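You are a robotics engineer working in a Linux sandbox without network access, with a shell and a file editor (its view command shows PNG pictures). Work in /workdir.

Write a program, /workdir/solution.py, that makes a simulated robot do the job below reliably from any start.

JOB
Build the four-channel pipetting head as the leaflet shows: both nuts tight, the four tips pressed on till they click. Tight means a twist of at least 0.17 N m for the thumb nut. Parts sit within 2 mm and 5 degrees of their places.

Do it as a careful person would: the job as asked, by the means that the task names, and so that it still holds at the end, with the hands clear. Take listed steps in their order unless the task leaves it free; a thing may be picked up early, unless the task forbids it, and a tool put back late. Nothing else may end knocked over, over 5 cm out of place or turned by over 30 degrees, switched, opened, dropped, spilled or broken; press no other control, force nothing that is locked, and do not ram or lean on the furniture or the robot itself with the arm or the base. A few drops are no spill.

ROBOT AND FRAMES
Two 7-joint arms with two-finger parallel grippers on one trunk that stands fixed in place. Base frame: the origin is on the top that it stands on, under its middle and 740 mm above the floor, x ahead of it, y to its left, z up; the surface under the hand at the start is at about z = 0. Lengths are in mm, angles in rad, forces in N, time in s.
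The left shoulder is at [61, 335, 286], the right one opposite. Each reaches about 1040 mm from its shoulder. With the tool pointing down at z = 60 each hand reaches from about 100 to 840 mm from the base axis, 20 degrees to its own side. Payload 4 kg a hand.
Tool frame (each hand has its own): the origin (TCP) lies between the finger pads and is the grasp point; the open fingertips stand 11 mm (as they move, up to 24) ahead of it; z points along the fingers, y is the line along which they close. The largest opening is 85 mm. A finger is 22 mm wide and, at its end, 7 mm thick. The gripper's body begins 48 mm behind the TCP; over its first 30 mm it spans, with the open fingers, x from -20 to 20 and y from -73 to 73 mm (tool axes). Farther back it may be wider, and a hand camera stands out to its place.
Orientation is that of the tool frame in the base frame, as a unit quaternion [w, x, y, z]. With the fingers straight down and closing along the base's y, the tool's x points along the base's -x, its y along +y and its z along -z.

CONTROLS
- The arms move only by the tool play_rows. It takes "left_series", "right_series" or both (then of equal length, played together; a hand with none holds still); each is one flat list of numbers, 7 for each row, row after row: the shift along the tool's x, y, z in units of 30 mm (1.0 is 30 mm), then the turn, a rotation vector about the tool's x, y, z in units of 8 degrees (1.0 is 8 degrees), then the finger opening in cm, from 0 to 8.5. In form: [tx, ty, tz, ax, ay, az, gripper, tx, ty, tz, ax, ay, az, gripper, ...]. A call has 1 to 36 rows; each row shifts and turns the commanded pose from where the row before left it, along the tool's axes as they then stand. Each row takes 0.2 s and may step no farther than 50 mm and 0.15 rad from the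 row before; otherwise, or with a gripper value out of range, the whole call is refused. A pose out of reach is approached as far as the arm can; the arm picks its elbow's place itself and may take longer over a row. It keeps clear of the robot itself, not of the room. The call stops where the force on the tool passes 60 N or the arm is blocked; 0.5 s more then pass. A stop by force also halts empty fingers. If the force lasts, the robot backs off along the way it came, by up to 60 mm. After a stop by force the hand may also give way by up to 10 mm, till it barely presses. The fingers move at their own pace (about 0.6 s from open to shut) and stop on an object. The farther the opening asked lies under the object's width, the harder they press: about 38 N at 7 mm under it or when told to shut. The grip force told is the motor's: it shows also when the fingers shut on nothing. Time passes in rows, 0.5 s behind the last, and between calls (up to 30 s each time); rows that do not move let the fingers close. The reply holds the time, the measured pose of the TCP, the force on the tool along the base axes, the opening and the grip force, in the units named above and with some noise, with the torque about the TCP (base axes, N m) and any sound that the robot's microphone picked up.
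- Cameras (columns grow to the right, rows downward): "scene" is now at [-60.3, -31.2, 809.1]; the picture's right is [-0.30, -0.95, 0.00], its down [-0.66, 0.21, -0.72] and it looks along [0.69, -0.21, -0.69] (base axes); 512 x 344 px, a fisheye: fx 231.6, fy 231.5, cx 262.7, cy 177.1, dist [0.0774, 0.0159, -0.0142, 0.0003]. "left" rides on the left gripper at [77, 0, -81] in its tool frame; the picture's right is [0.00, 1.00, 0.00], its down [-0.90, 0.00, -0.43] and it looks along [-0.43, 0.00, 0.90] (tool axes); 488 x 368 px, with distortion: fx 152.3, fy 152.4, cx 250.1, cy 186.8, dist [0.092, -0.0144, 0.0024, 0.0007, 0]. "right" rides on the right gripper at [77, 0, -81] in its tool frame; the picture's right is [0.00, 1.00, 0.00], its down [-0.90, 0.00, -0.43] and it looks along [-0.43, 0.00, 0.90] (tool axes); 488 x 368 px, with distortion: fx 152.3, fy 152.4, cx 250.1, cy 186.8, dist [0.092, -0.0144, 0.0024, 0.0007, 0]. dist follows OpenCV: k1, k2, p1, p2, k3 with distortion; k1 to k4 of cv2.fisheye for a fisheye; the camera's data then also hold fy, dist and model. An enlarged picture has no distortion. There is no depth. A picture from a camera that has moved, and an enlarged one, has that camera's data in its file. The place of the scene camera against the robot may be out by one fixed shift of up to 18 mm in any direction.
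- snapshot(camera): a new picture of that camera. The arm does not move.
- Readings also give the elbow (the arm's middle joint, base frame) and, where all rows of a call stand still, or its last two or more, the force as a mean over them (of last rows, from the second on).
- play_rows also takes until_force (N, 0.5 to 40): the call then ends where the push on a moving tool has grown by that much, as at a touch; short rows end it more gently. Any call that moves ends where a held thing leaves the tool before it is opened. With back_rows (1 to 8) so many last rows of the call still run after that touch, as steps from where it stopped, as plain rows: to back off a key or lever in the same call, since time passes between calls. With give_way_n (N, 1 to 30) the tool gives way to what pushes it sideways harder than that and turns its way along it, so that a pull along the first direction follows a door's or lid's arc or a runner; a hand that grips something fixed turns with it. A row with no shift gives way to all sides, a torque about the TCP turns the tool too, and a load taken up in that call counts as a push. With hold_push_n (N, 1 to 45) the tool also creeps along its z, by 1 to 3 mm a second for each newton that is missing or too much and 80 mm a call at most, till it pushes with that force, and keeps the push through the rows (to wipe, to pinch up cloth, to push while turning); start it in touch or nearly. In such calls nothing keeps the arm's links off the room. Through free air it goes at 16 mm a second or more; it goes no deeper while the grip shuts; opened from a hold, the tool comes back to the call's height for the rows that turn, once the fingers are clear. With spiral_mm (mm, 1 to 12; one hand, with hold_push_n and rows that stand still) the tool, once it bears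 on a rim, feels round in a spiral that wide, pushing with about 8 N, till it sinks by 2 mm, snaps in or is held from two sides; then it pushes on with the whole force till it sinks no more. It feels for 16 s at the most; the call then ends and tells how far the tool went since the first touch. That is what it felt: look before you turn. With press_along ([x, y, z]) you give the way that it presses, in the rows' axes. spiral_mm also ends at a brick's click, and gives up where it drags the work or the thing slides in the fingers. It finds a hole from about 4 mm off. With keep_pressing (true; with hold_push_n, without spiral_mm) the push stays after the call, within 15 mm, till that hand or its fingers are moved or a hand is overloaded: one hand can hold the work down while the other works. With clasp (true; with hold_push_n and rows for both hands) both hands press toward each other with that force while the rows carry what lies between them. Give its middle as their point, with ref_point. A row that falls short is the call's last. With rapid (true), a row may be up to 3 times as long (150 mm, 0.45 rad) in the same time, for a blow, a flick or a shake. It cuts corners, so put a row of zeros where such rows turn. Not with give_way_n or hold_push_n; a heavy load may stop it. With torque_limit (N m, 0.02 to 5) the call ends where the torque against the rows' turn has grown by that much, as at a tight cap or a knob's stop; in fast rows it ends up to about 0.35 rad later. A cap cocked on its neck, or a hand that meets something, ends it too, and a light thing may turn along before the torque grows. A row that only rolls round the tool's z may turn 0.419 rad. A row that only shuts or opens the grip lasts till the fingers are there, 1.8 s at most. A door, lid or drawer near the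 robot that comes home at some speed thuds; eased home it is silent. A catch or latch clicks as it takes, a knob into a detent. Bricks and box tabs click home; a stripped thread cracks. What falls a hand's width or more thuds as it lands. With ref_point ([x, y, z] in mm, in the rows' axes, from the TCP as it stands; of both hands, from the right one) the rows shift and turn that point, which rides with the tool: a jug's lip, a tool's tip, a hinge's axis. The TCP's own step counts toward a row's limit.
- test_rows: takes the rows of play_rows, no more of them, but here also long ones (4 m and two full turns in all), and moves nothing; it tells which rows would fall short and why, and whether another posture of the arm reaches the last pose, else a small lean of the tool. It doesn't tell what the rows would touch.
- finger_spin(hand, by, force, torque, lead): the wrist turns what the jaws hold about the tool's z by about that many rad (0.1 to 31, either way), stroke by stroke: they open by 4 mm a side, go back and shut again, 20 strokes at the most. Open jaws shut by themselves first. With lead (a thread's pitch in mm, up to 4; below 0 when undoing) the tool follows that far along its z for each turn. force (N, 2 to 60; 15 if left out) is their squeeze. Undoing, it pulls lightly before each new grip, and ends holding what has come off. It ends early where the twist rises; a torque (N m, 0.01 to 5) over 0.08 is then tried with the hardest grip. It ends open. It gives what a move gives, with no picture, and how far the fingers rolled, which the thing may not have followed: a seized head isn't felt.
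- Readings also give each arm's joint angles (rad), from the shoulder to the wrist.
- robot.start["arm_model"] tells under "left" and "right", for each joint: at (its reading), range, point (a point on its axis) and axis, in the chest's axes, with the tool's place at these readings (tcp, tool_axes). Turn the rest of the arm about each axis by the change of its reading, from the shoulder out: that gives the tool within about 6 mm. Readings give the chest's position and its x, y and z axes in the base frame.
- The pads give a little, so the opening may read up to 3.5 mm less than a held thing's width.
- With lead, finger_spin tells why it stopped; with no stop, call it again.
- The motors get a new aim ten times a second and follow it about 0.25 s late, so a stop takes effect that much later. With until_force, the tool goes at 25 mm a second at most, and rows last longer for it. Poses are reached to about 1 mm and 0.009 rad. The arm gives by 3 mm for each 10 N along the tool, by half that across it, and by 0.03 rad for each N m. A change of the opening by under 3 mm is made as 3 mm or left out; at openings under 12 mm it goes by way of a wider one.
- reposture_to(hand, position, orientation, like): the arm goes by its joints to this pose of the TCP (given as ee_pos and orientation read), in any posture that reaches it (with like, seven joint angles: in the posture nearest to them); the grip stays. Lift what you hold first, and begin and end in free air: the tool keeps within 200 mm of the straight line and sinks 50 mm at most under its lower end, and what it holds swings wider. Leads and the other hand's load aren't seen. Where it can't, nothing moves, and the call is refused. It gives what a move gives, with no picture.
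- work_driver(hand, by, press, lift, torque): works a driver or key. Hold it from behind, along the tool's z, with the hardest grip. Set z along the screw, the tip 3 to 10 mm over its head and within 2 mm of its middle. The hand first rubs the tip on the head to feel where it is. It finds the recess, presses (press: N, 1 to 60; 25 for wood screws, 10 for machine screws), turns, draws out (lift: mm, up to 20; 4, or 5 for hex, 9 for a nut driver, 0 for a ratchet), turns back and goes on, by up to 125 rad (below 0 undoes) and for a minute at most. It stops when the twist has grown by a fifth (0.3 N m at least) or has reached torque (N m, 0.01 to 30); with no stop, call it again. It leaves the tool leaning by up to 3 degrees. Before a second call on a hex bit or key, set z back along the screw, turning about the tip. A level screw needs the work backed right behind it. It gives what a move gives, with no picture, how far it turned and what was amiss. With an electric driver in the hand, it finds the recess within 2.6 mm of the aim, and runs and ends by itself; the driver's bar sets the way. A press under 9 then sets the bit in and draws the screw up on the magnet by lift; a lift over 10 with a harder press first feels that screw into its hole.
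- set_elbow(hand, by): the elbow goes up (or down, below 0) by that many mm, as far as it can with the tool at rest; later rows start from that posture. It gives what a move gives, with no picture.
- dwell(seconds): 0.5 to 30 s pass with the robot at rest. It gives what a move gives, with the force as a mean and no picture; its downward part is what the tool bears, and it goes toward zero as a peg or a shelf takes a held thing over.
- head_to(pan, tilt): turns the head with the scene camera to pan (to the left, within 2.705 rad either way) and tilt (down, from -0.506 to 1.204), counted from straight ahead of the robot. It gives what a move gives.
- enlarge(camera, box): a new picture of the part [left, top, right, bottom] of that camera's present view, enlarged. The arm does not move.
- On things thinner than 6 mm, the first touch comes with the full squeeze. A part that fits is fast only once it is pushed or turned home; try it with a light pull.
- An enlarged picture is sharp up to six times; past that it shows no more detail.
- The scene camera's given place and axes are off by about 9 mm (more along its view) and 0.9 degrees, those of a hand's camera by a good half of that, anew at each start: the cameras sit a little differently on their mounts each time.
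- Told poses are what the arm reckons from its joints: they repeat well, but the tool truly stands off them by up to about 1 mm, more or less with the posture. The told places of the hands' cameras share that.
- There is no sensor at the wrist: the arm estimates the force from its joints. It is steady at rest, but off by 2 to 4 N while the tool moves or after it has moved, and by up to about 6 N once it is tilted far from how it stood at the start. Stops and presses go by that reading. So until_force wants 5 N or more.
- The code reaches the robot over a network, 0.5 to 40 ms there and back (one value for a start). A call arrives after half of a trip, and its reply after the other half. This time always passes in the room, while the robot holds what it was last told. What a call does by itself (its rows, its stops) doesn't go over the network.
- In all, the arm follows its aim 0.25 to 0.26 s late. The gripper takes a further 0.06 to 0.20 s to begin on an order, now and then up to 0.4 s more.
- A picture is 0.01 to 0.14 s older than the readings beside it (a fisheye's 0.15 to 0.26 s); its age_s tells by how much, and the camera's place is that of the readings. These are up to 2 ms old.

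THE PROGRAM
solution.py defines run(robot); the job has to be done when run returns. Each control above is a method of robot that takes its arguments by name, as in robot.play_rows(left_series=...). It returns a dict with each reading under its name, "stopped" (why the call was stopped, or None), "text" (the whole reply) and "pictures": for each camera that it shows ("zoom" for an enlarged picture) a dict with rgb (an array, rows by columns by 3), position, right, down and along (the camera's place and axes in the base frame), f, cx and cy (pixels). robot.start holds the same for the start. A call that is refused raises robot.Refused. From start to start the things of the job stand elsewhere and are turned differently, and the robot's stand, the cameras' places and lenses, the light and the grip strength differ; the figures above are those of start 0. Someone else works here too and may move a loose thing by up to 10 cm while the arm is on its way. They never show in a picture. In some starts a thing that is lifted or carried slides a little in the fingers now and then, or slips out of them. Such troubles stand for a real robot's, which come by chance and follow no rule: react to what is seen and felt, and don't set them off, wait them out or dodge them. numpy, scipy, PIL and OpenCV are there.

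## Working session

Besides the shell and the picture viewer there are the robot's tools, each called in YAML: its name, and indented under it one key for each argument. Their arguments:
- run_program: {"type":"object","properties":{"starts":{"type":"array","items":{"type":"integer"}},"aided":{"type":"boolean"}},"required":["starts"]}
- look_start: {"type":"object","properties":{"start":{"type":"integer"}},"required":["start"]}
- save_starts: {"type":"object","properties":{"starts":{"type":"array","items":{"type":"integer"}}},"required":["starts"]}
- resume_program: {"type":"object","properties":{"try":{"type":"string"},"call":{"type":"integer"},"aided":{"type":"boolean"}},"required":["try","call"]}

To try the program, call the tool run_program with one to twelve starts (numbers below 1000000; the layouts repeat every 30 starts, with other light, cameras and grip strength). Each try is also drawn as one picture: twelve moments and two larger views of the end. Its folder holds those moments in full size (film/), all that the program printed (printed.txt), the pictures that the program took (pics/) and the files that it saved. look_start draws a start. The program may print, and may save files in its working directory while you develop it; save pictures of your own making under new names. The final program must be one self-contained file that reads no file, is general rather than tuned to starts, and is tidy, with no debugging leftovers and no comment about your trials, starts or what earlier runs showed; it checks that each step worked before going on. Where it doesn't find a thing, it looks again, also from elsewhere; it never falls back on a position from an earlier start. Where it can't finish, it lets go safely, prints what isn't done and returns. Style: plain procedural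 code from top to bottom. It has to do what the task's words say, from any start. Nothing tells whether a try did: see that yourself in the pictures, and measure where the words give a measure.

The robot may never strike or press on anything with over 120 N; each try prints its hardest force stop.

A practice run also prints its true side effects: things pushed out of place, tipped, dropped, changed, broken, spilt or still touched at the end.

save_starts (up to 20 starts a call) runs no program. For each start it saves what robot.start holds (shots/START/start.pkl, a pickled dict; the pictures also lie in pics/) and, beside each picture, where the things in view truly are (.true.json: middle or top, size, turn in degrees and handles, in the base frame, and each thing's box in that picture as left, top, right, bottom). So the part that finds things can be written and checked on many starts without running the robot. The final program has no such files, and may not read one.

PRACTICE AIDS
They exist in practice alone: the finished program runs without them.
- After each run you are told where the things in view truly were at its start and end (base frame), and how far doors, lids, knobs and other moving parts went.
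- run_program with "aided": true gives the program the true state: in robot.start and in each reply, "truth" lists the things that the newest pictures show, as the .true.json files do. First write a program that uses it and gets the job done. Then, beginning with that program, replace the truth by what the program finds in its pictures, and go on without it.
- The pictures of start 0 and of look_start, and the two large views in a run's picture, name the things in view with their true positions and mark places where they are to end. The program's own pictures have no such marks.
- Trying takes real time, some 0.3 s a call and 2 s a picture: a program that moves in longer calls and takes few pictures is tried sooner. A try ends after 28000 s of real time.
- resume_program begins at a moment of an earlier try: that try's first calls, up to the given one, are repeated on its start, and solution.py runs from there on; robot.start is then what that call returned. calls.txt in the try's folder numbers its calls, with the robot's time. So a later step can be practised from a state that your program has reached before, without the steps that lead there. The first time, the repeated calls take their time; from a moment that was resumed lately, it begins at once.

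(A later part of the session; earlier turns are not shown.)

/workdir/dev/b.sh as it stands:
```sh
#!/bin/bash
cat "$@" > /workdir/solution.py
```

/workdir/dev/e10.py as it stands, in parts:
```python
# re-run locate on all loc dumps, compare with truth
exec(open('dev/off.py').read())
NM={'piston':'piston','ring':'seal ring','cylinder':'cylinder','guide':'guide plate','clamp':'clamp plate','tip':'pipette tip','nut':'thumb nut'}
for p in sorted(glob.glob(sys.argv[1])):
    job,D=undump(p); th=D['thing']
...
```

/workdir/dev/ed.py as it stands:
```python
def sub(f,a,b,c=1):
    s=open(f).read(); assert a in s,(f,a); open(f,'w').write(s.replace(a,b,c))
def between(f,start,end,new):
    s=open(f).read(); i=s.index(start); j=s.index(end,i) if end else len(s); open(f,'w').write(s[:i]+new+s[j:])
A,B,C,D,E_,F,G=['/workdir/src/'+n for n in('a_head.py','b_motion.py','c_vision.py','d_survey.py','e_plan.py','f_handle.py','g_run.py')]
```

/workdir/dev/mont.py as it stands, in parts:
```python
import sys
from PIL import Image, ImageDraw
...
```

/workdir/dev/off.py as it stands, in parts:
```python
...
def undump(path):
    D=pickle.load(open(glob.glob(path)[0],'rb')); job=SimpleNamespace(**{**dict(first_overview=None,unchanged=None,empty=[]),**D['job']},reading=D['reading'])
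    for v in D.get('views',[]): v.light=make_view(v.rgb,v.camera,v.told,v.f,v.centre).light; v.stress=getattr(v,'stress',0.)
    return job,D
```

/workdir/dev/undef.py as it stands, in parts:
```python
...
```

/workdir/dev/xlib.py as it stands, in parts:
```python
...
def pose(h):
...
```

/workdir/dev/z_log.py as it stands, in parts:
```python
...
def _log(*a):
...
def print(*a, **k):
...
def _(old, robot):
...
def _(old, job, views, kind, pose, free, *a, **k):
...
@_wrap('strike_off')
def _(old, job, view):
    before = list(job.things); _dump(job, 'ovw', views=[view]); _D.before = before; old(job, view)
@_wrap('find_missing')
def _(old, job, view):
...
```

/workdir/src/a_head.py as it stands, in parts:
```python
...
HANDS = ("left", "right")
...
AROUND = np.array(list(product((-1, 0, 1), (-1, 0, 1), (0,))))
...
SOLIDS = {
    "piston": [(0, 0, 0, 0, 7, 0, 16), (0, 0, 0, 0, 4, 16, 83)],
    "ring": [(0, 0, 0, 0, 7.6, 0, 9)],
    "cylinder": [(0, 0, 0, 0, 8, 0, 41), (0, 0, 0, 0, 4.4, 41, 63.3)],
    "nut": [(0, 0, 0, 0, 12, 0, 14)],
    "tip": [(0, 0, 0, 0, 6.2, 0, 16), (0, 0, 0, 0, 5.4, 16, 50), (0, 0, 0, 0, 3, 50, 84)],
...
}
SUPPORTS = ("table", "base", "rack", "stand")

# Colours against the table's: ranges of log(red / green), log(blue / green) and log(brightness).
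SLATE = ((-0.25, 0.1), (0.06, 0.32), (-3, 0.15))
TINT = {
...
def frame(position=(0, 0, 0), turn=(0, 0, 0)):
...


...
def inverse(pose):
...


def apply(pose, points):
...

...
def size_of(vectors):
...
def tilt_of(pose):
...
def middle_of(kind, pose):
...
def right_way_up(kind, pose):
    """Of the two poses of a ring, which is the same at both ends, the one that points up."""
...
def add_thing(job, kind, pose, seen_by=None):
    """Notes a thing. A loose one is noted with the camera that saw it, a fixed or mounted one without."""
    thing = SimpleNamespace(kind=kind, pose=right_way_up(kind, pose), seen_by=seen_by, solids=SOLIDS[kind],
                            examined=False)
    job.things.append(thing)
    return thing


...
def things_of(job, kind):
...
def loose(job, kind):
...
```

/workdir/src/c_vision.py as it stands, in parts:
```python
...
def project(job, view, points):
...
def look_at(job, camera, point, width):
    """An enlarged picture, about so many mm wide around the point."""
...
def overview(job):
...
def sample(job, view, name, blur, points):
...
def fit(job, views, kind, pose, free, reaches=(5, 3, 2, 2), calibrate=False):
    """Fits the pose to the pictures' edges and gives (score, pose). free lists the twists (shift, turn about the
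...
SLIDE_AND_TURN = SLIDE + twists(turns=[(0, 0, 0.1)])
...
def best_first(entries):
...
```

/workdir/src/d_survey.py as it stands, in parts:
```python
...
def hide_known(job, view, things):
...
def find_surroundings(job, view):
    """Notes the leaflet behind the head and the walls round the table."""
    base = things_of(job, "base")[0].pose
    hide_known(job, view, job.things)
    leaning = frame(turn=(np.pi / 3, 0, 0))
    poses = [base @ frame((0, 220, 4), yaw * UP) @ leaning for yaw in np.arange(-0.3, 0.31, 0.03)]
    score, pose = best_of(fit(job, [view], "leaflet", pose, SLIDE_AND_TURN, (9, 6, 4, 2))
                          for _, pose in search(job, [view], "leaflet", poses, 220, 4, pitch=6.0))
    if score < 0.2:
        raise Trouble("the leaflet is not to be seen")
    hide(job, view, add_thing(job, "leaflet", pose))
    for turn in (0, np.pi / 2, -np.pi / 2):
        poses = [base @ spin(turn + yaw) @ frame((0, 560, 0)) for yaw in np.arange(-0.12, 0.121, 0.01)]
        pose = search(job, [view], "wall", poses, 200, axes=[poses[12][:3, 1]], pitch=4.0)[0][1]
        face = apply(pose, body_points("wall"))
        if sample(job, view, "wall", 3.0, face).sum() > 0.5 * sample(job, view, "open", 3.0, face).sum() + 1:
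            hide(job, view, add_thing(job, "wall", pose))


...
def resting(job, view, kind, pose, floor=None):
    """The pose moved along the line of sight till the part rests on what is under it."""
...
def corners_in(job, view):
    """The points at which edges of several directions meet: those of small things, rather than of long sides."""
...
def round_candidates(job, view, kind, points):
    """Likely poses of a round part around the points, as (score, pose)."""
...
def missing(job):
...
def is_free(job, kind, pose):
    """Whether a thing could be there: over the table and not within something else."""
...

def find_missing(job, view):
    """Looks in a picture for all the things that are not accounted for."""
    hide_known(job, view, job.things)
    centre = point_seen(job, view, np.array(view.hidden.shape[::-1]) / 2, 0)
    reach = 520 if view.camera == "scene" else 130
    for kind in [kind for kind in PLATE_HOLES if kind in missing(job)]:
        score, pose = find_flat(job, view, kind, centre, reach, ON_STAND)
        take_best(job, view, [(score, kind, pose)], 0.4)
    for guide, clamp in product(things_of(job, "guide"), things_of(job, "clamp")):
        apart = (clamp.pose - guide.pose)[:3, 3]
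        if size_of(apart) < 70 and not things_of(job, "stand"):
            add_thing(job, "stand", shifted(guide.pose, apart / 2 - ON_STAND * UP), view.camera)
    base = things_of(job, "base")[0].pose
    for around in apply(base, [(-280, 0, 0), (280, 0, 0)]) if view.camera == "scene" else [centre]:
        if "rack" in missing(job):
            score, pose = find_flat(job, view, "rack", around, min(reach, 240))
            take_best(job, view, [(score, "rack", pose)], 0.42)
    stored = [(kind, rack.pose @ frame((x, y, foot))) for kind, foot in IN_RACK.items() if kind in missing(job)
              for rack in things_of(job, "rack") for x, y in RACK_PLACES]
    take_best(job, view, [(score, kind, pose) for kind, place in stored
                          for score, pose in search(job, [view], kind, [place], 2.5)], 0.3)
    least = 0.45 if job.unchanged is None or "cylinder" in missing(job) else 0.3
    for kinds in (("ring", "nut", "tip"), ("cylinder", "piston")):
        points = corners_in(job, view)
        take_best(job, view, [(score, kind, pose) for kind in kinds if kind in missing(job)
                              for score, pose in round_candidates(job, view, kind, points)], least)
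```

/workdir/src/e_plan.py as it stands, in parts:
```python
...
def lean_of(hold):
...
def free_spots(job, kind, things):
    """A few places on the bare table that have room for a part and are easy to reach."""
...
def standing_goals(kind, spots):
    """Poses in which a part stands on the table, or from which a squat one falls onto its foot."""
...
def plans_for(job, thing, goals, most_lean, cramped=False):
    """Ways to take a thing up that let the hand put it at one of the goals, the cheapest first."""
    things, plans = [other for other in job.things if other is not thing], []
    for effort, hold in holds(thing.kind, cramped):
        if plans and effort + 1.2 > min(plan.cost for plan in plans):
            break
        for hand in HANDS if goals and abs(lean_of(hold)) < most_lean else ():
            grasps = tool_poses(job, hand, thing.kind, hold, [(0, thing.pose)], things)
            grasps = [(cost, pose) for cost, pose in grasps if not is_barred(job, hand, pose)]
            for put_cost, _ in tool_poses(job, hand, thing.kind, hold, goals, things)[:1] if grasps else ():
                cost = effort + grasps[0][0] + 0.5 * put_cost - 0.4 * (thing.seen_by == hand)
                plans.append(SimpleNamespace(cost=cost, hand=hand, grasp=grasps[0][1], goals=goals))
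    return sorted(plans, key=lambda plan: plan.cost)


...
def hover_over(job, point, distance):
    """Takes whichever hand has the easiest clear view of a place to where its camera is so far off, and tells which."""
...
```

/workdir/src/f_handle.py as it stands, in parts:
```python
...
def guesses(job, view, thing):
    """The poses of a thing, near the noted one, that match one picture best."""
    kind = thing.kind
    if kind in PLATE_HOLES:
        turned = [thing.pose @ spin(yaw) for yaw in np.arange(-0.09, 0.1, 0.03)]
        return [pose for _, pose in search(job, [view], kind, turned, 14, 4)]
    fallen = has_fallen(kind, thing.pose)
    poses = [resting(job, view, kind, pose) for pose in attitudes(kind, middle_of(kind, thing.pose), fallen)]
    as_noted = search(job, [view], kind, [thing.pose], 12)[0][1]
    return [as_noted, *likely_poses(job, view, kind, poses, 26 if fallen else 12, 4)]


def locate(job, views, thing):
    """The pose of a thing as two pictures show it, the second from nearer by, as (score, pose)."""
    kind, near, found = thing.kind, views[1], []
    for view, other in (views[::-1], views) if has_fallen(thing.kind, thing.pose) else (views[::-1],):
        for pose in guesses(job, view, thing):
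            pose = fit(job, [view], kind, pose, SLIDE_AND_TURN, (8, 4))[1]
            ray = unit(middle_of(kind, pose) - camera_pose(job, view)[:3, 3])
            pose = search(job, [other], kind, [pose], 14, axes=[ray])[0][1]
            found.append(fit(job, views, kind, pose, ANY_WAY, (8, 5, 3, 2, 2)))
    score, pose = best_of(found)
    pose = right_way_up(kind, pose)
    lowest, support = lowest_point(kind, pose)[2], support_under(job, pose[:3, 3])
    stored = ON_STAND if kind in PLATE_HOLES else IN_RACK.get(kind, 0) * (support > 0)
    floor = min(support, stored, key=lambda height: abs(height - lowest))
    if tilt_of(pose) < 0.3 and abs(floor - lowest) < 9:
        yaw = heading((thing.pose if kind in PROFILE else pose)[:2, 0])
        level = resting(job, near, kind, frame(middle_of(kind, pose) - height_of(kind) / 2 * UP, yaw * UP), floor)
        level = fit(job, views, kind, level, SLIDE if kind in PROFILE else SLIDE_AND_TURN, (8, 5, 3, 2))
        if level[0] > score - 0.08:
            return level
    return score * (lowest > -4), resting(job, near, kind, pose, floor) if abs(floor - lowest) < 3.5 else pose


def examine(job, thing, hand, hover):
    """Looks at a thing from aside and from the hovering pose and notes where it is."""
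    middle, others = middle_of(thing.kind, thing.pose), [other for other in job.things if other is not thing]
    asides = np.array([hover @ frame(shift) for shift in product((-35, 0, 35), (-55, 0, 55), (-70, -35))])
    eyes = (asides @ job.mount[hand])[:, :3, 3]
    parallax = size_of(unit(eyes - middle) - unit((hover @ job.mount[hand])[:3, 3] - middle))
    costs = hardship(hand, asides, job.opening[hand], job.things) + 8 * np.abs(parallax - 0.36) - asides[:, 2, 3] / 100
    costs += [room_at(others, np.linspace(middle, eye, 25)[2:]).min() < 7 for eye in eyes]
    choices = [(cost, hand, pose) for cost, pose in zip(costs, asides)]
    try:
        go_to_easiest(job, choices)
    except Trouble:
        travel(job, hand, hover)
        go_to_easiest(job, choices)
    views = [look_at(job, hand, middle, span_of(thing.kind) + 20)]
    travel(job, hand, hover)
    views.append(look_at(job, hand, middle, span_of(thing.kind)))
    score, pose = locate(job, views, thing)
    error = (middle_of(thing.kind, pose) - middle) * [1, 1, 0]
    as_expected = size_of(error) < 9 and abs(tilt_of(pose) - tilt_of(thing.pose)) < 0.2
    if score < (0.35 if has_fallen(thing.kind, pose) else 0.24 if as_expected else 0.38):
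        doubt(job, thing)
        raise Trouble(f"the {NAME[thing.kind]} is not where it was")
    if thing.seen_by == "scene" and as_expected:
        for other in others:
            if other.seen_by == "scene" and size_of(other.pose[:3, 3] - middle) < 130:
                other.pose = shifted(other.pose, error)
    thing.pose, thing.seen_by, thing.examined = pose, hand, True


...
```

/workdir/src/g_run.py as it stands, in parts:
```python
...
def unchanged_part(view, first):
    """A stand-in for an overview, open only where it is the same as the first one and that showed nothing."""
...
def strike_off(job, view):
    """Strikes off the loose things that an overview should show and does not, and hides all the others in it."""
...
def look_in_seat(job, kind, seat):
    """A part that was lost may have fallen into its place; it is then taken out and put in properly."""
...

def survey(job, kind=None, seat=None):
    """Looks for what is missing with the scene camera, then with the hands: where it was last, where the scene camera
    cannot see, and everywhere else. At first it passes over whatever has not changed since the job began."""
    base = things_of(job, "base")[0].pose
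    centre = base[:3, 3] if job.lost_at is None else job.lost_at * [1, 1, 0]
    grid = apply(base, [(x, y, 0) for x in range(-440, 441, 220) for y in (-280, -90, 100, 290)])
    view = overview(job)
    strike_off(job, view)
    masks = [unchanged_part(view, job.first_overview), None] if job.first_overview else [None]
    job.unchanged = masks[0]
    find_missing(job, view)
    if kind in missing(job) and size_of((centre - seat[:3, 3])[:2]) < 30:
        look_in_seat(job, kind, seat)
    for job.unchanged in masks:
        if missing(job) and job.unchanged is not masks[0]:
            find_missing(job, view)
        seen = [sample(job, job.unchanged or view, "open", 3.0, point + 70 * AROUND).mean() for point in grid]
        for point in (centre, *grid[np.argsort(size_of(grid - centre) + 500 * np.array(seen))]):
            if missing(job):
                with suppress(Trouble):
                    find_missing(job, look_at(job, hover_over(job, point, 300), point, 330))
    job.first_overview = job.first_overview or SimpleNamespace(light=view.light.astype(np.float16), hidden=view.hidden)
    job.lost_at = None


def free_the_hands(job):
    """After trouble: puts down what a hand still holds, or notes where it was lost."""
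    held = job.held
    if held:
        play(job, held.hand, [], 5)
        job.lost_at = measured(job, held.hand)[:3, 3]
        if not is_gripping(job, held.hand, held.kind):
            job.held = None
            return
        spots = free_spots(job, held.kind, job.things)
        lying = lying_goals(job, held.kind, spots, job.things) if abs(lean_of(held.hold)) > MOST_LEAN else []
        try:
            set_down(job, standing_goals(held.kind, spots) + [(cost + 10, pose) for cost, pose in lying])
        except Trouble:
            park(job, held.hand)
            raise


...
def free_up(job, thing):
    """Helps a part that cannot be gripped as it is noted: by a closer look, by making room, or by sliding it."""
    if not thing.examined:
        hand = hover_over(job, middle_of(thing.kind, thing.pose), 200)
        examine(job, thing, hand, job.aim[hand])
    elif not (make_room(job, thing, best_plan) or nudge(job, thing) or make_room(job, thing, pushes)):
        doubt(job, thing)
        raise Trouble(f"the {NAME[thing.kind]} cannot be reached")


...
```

```bash
cd /workdir && ls runs/032_start105/dbg | grep -E '^(00[0-9]|07[01]|09[3-6])' | tr '\n' ' '; python3 dev/mont.py /tmp/o.jpg 1 1.0 runs/032_start105/dbg/070_loc.jpg runs/032_start105/dbg/096_loc.jpg; python3 - <<'EOF'
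import cv2,glob
f=sorted(glob.glob('/workdir/runs/032_start105/dbg/00*_upd.jpg'))[0]; im=cv2.imread(f); print(f,im.shape)
cv2.imwrite('/tmp/o2.jpg',im[250:800,1000:1700])
EOF
head -30 runs/032_start105/log.txt | cut -c1-200
```

```text
001_calib.jpg 001_calib.pkl 002_calib.jpg 002_calib.pkl 003_ovw.pkl 003_upd.jpg 004_upd.jpg 004_upd.pkl 005_upd.jpg 005_upd.pkl 006_upd.jpg 006_upd.pkl 007_upd.jpg 007_upd.pkl 008_loc.jpg 008_loc.pkl 009_held.jpg 009_held.pkl 070_loc.jpg 070_loc.pkl 071_ovw.pkl 071_upd.jpg 093_upd.jpg 094_upd.jpg 094_upd.pkl 095_upd.jpg 095_upd.pkl 096_loc.jpg 096_loc.pkl /workdir/runs/032_start105/dbg/003_upd.jpg (1200, 1840, 3)
   1.2 c2     reposture_to left 9.7 [-0.03  0.04 -0.15  1.58  0.01  1.52 -0.01] [388.3, 293.6, 379.6]
  14.5 c5     reposture_to right 22.2 [ 0.36  0.04 -0.15  1.58  0.01  1.52 -0.01] [348.7, -170.3, 379.7]
  67.8 c42 calib left 0.75 [329.76 -44.86   0.  ] -1.5740 [-7.12  3.65 -3.05] [-7.7  -0.88  0.27] 001_calib.jpg
  67.8 c43     set_elbow left 70.5 [ 0.85  0.57 -0.09  1.68  0.07  0.9   2.  ] [347.0, -42.8, 134.9]
  77.5 c46     reposture_to left 79.8 [ 0.1  -0.18 -0.    1.06 -0.    0.99  0.  ] [516.9, 279.7, 810.7]
 111.9 c65 calib right 0.69 [330.39 -44.88   0.  ] -1.5687 [ 2.47 -0.69 -1.83] [-6.64  7.03  5.06] 002_calib.jpg
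 116.7 c68     reposture_to right 119.0 [ 0.65 -0.19  0.08  1.06  0.07  0.99 -0.04] [462.7, -107.2, 810.2]
 119.0 c83 update scene  gone [] missing ['nut'] 003_upd.jpg 120s
 159.2 c88 update right  gone [] missing ['nut'] 004_upd.jpg 0s
 164.1 c91 update right  gone [] missing ['nut'] 005_upd.jpg 0s
 168.9 c94 update right  gone [] missing ['nut'] 006_upd.jpg 0s
 173.3 c97     reposture_to right 175.6 [ 0.59 -0.19  0.06  1.06  0.04  0.99 -0.02] [462.7, -107.4, 810.1]
 187.0 c103 update left  gone [] missing [] 007_upd.jpg 0s
 187.0 c103     new nut [117.74 -26.78   0.  ] tilt 0.00 
 193.5 c110 locate piston left 0.64 [344.94 216.66   4.  ] tilt 0.00 moved [-0.51  0.63  0.  ]  008_loc.jpg
 193.5 c111 grasp piston left hold [ 0.   0.  82.2] lean -0.00 tilt 0.00 roll -1.59 strain 0.34
 197.9 c114   feel 9  off [ 0.76 -0.16 -0.3 ] F [-3.0, 1.0, 0.7] 
 205.8 c120   held 1 0.41 0.41 d [-0.01 -0.03  0.42] dlean 0.000 open 8.1  009_held.jpg
 210.5 c122   feel 9  off [0.44 0.11 2.8 ] F [-0.6, 2.2, 3.5] foot 20.3
 214.7 c125 seat piston 0.59 [0.46 0.4  0.09]  010_seat.jpg real 493
 220.6 c132 locate piston left 0.65 [344.7  174.22   4.  ] tilt 0.00 moved [-0.12 -0.44  0.  ]  011_loc.jpg
 220.6 c133 grasp piston left hold [ 0.   0.  82.2] lean -0.00 tilt 0.00 roll -1.47 strain 0.26
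 225.0 c136   feel 9  off [ 0.   -0.02  0.2 ] F [-2.0, 0.1, -0.3] 
 232.7 c142   held 1 0.41 0.44 d [-0.01 -0.19 -0.87] dlean 0.000 open 8.1  012_held.jpg
 237.4 c144   feel 9  off [0.49 0.04 2.4 ] F [-1.2, 0.2, 3.9] foot 19.9
 241.4 c147 seat piston 0.64 [0.41 0.36 0.04]  013_seat.jpg real 543
 247.3 c154 locate piston left 0.62 [344.54 132.48   4.  ] tilt 0.00 moved [-0.05  0.26  0.  ]  014_loc.jpg
 247.3 c155 grasp piston left hold [ 0.   0.  82.2] lean -0.00 tilt 0.00 roll -0.97 strain 0.16
 251.7 c158   feel 9  off [ 0.16 -0.38  0.5 ] F [-0.3, 0.4, 0.6] 
 259.3 c164   held 1 0.30 0.46 d [0.02 0.03 4.42] dlean 0.000 open 8.1  015_held.jpg
```

View /tmp/o.jpg

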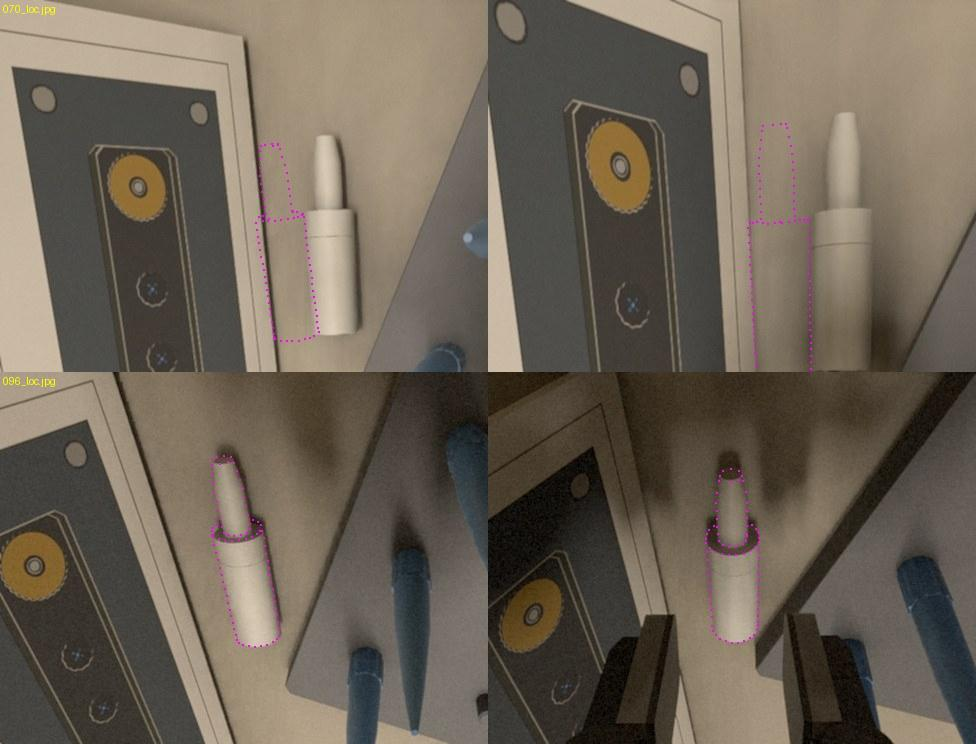

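View /tmp/o2.jpg

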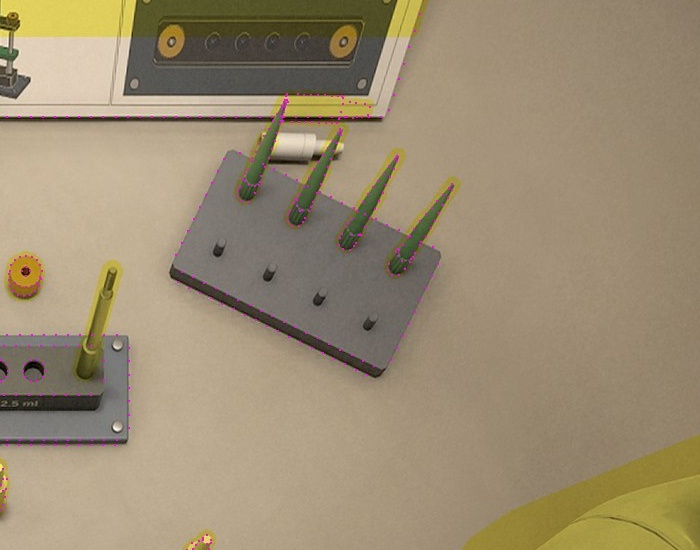

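```bash
cd /workdir && cat > dev/e22.py <<'EOF'
exec(open('dev/off.py').read())
# why ping-pong?
for n in ('040','041'):
    job,D=undump(f'runs/032_start105/dbg/{n}_loc.pkl'); th=min(job.things,key=lambda t:np.abs(t.pose-D['thing'].pose).sum())
    s,p=locate(job,D['views'],th); th.pose=p; th.seen_by=D['views'][0].camera
    job.barred={h:[] for h in HANDS}
    things=[t for t in job.things if t is not th]
    pl=plans_for(job,th,standing_goals('ring',free_spots(job,'ring',things)),np.pi)
    print(n,th.seen_by,p[:3,3],p[:3,2],[(q.hand,round(float(q.cost),2),round(float(lean_of(inverse(q.grasp)@p)),2)) for q in pl[:12]])
    print([(t.kind,t.pose[:3,3]) for t in things if size_of(t.pose[:2,3]-p[:2,3])<200])
# scores in the hand looks
for n in ('072','094','095'):
    job,D=undump(f'runs/032_start105/dbg/{n}_upd.pkl'); v=D['views'][0]; hide_known(job,v,job.things)
    true=frame((514,-258.5,8),(0,0,-1.6))@frame(turn=(0,np.pi/2,0))
    pts=corners_in(job,v)
    print(n,'px',project(job,v,middle_of('cylinder',true)),v.rgb.shape,'corners',len(pts),min(size_of(p-middle_of('cylinder',true)) for p in pts),[(round(float(s),2),middle_of('cylinder',p).round(),is_free(job,'cylinder',p)) for s,p in best_first(round_candidates(job,v,'cylinder',pts))[:4]],job.empty)
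EOF
python3 dev/e22.py; python3 dev/mont.py /tmp/o.jpg 3 1.0 runs/032_start105/dbg/072_upd.jpg runs/032_start105/dbg/094_upd.jpg runs/032_start105/dbg/095_upd.jpg
```

```text
040 right [212.44 143.42   7.6 ] [-0.2  -0.98  0.  ] [('left', 4.0, -0.8), ('left', 4.36, -0.8), ('left', 4.38, -0.8), ('left', 4.89, -1.3), ('left', 5.27, -1.3)]
[('rack', array([319.76, 193.8 ,   0.  ])), ('nut', array([117.74, -26.78,   0.  ])), ('piston', array([329.9 ,  -4.36,  20.  ])), ('ring', array([330.31,  -4.38,  70.  ]))]
041 left [210.02 135.77   7.6 ] [0.18 0.98 0.01] [('right', 4.91, -1.3), ('right', 5.17, -1.3), ('right', 5.28, -1.3), ('right', 5.32, -1.57), ('right', 5.44, -1.57), ('right', 5.49, -1.57), ('right', 5.57, -1.57), ('right', 5.81, -1.57), ('right', 5.82, -1.57), ('left', 5.84, 1.57), ('left', 6.03, -1.57), ('left', 6.28, -1.57)]
[('rack', array([323.19, 193.13,   0.  ])), ('cylinder', array([242.81, -56.83,  -0.  ])), ('nut', array([117.74, -26.78,   0.  ])), ('piston', array([329.9 ,  -4.36,  20.  ])), ('ring', array([330.31,  -4.38,  70.  ]))]
072 px [285.99 171.31] (372, 488, 3) corners 30 9.60839642703599 [(0.38, array([ 512., -290.,    8.]), np.True_), (0.36, array([ 513., -290.,    8.]), np.True_), (0.35, array([ 512., -290.,    8.]), np.True_), (0.33, array([ 513., -290.,    8.]), np.True_)] [array([ 540.37, -309.37,    8.  ])]
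094 px [286.24 171.02] (372, 488, 3) corners 30 9.346515742945263 [(0.4, array([ 512., -289.,    8.]), np.True_), (0.39, array([ 512., -289.,    8.]), np.True_), (0.37, array([ 512., -290.,    8.]), np.True_), (0.36, array([ 514., -289.,    8.]), np.True_)] [array([ 540.37, -309.37,    8.  ])]
095 px [341.88 277.41] (372, 488, 3) corners 13 9.728947493804954 [(0.52, array([ 513., -290.,    8.]), np.True_), (0.51, array([ 513., -290.,    8.]), np.True_), (0.44, array([ 512., -290.,    8.]), np.True_), (0.37, array([ 514., -268.,    8.]), np.True_)] [array([ 540.37, -309.37,    8.  ])]
```

View /tmp/o.jpg

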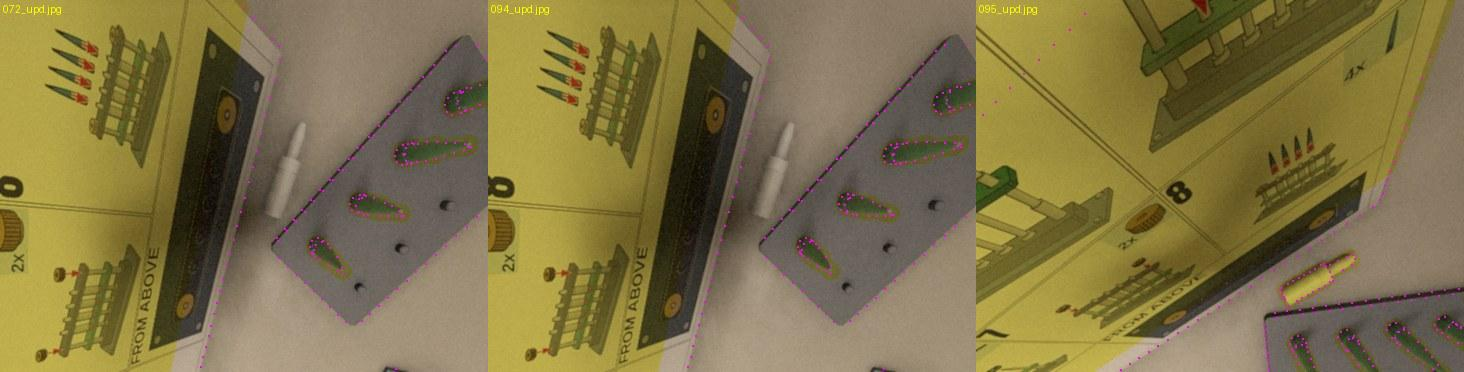

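```bash
cd /workdir && cat > /tmp/t2.py <<'EOF'
exec(open('dev/ed.py').read())
sub(A, '''    thing = SimpleNamespace(kind=kind, pose=right_way_up(kind, pose), seen_by=seen_by, solids=SOLIDS[kind],
                            examined=False)
''', '''    thing = SimpleNamespace(kind=kind, pose=right_way_up(kind, pose), seen_by=seen_by, solids=SOLIDS[kind], looks=0)
''')
sub(F, '''    thing.pose, thing.seen_by, thing.examined = pose, hand, True
''', '''    thing.pose, thing.seen_by, thing.looks = pose, hand, thing.looks + 1
''')
sub(G, '''    if not thing.examined:''', '''    if not thing.looks:''')
sub(E_, '''                cost = effort + grasps[0][0] + 0.5 * put_cost - 0.4 * (thing.seen_by == hand)
''', '''                change_of_hands = -0.4 if thing.seen_by == hand else max(0, thing.looks - 1)
                cost = effort + grasps[0][0] + 0.5 * put_cost + change_of_hands
''')
sub(F, '''26 if fallen else 12''', '''34 if fallen else 12''')
sub(D, '''def find_missing(job, view):
    """Looks in a picture for all the things that are not accounted for."""''', '''def find_missing(job, view, least):
    """Looks in a picture for all the things that are not accounted for. A round part needs the least score given."""''')
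sub(D, '''    least = 0.45 if job.unchanged is None or "cylinder" in missing(job) else 0.3
''', '')
between(G, 'def survey(job', '\n\n\ndef free_the_hands', '''def sweep(job, view, centre, least):
    """Looks with the hands till nothing is missing: at the centre, where the overview shows least, and all over."""
    grid = apply(things_of(job, "base")[0].pose, [(x, y, 0) for x in range(-440, 441, 220) for y in (-280, -90, 100, 290)])
    seen = [sample(job, job.unchanged or view, "open", 3.0, point + 70 * AROUND).mean() for point in grid]
    for point in (centre, *grid[np.argsort(size_of(grid - centre) + 500 * np.array(seen))]):
        if missing(job):
            with suppress(Trouble):
                find_missing(job, look_at(job, hover_over(job, point, 300), point, 330), least)


def survey(job, kind=None, seat=None):
    """Looks for what is missing with the scene camera, then with the hands. At first it passes over whatever has not
    changed since the job began; at last it also accepts a faint match for the kind of part that is needed now."""
    centre = things_of(job, "base")[0].pose[:3, 3] if job.lost_at is None else job.lost_at * [1, 1, 0]
    view = overview(job)
    strike_off(job, view)
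    if job.first_overview:
        job.unchanged = unchanged_part(view, job.first_overview)
        least = CLEAR_MATCH if "cylinder" in missing(job) else FAINT_MATCH
        find_missing(job, view, least)
        if kind in missing(job) and size_of((centre - seat[:3, 3])[:2]) < 30:
            look_in_seat(job, kind, seat)
        sweep(job, view, centre, least)
        job.unchanged = None
    for least in (CLEAR_MATCH, FAINT_MATCH):
        if missing(job) and (least == CLEAR_MATCH or kind and not loose(job, kind)):
            find_missing(job, view, least)
            sweep(job, view, centre, least)
    job.first_overview = job.first_overview or SimpleNamespace(light=view.light.astype(np.float16), hidden=view.hidden)
    job.lost_at = None''')
sub(A, '''# Colours against the table's''', '''CLEAR_MATCH, FAINT_MATCH = 0.45, 0.3

# Colours against the table's''')
sub(A, '''SUPPORTS = ("table", "base", "rack", "stand")

CLEAR_MATCH, FAINT_MATCH = 0.45, 0.3
''', '''SUPPORTS = ("table", "base", "rack", "stand")
CLEAR_MATCH, FAINT_MATCH = 0.45, 0.3
''')
sub('dev/z_log.py', '''def _(old, job, view):
    before = getattr(_D, 'before', None)''', '''def _(old, job, view, least):
    before = getattr(_D, 'before', None)''')
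sub('dev/z_log.py', '''    old(job, view)
    _log('update', view.camera,''', '''    old(job, view, least)
    _log('update', view.camera, least,''')
sub('dev/off.py', '''    return job,D''', '''    for t in job.things+[D.get('thing',job)]: t.looks=getattr(t,'looks',int(getattr(t,'examined',0)))
    return job,D''')
EOF
python3 /tmp/t2.py && dev/b.sh src/*.py && python3 dev/undef.py; awk 'length>120 {print FILENAME":"FNR": "$0}' src/*.py; python3 dev/e10.py 'runs/032_start105/dbg/0[79]*_loc.pkl' cylinder; cat dev/z_drop.py; grep -n 'unchanged' src/*.py
```

```text
unused ['run']
src/g_run.py:100:     grid = apply(things_of(job, "base")[0].pose, [(x, y, 0) for x in range(-440, 441, 220) for y in (-280, -90, 100, 290)])
032_start10 070 cylinder 0.00 [ 514.33 -258.18    2.44] tilt 1.52 
032_start10 096 cylinder 0.48 [ 513.9  -258.92    8.  ] tilt 1.55 
032_start10 099 cylinder 0.70 [187.45 131.09   8.  ] tilt 1.56 

# ======== dev: simulated slips
_X = SimpleNamespace(rng=None, rows=None, p={'piston': .2, 'tip': .3, 'guide': .3, 'clamp': .3, 'nut': .3, 'cylinder': .2, 'ring': .1}, n={})
@_wrap('grasp')
def _(old, job, thing, hand, pose):
    if _X.rng is None: _X.rng = np.random.default_rng(int(abs(job.base['left'][0, 3] * 1e4)))
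    _X.rows = None
    if _X.rng.random() < _X.p[thing.kind] and _X.n.get(thing.kind, 0) < 2: _X.rows = int(_X.rng.integers(3, 22))
    return old(job, thing, hand, pose)
@_wrap('move')
def _(old, job, hand, path, rest=0):
    if _X.rows is not None and job.held and job.held.hand == hand:
        if _X.rows >= len(path): _X.rows -= len(path)
        else:
            k, _X.rows = _X.rows, None
            _X.n[job.held.kind] = _X.n.get(job.held.kind, 0) + 1
            if k: play(job, hand, path[:k])
            shut = job.opening[hand]; job.opening[hand] = shut + 14
            _log('DROP', job.held.kind, (measured(job, hand) @ job.held.hold)[:3, 3])
            play(job, hand, path[k:k + 2], 3); set_fingers(job, hand, shut)
            raise Trouble('simulated slip')
    return old(job, hand, path, rest)
src/d_survey.py:73:def is_unchanged(job, points):
src/d_survey.py:75:    return job.unchanged is not None and sample(job, job.unchanged, "open", 1.0, points).mean() > 0.3
src/d_survey.py:85:    return [point for point in points if not is_unchanged(job, point)][:120]
src/d_survey.py:100:            poses = [resting(job, view, kind, pose, 0) for pose in attitudes(kind, middle, job.unchanged is not None)]
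src/d_survey.py:129:            if is_free(job, kind, pose) and not is_unchanged(job, part_balls(kind, pose)[:, :3]):
src/g_run.py:10:        first_overview=None, unchanged=None, lost_at=None,
src/g_run.py:71:def unchanged_part(view, first):
src/g_run.py:101:    seen = [sample(job, job.unchanged or view, "open", 3.0, point + 70 * AROUND).mean() for point in grid]
src/g_run.py:115:        job.unchanged = unchanged_part(view, job.first_overview)
src/g_run.py:121:        job.unchanged = None
```

```bash
cd /workdir && cat > /tmp/t3.py <<'EOF'
exec(open('dev/ed.py').read())
sub(G, '''    grid = apply(things_of(job, "base")[0].pose, [(x, y, 0) for x in range(-440, 441, 220) for y in (-280, -90, 100, 290)])
''', '''    base = things_of(job, "base")[0].pose
    grid = apply(base, [(x, y, 0) for x in range(-440, 441, 220) for y in (-280, -90, 100, 290)])
''')
sub(F, '''    return score * (lowest > -4), resting(job, near, kind, pose, floor) if abs(floor - lowest) < 3.5 else pose
''', '''    if lowest < -3.5:  # It cannot be within the table, so it has to match on top of it.
        return fit(job, views, kind, resting(job, near, kind, pose, floor), SLIDE_AND_TURN)
    return score, resting(job, near, kind, pose, floor) if abs(floor - lowest) < 3.5 else pose
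''')
EOF
python3 /tmp/t3.py; grep -h -B0 'locate .* 0.00 \[' runs/0[23]*/log.txt | wc -l; grep 'locate .* 0\.00 \[' runs/03*/log.txt runs/028*/log.txt | awk '{split($1,a,"/"); print a[2], $NF}' > /tmp/zero.txt; cat > dev/e23.py <<'EOF'
exec(open('dev/off.py').read())
NM={'piston':'piston','ring':'seal ring','cylinder':'cylinder','guide':'guide plate','clamp':'clamp plate','tip':'pipette tip','nut':'thumb nut'}
for l in open('/tmp/zero.txt'):
    r,n=l.split(); p=f'runs/{r}/dbg/{n[:-4]}.pkl'
    if not os.path.exists(p): continue
    job,D=undump(p); th=D['thing']; s,pose=locate(job,D['views'],th); m=middle_of(th.kind,pose)
    c=sorted([m-t['centre'] for t in D['truth'] if t['name']==NM[th.kind]],key=size_of)
    print(r,n,th.kind,'%.2f'%s,pose[:3,3],'tilt %.2f'%tilt_of(pose),c[:1],flush=True)
EOF
timeout 560 python3 dev/e23.py
```

```text
21
030_start74 142_loc.jpg nut 0.19 [344.01 -95.31  10.25] tilt 1.02 []
030_start75 077_loc.jpg cylinder 0.36 [487.19 181.92  23.01] tilt 1.87 [array([127.15, 189.28, -97.39])]
030_start75 080_loc.jpg cylinder 0.28 [472.61 274.84  50.27] tilt 1.83 [array([112.53, 284.39, -68.85])]
030_start75 083_loc.jpg cylinder 0.23 [491.31 169.8    9.49] tilt 1.61 [array([ 162.97,  205.39, -102.66])]
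030_start75 087_loc.jpg cylinder 0.28 [474.71 283.14   8.  ] tilt 1.57 [array([ 139.55,  255.92, -102.93])]
030_start75 111_loc.jpg cylinder 0.48 [ 513.43 -257.89    8.02] tilt 1.57 [array([0.32, 0.48, 0.01])]
030_start75 132_loc.jpg cylinder 0.33 [509.75 299.76   9.68] tilt 1.61 [array([ 148.61,  309.24, -102.62])]
030_start75 183_loc.jpg nut -0.00 [404.47 -88.88   0.59] tilt 0.05 []
031_start22 029_loc.jpg ring -0.01 [424.74 -10.08   7.6 ] tilt 1.57 []
032_start105 070_loc.jpg cylinder 0.51 [ 514.22 -257.35    7.99] tilt 1.52 []
```

```bash
cd /workdir && cat > /tmp/t4.py <<'EOF'
exec(open('dev/ed.py').read())
sub(F, '''        return fit(job, views, kind, resting(job, near, kind, pose, floor), SLIDE_AND_TURN)
''', '''        score, pose = fit(job, views, kind, resting(job, near, kind, pose, floor), SLIDE_AND_TURN)
        return 0.9 * score, pose
''')
EOF
python3 /tmp/t4.py; dev/b.sh src/*.py dev/z_log.py && python3 dev/undef.py && cp -r src old/src_033; rm -rf runs/02[0-7]*/pics runs/030*/pics; du -sh runs
```

```text
unused ['run']
7.2G	runs
```

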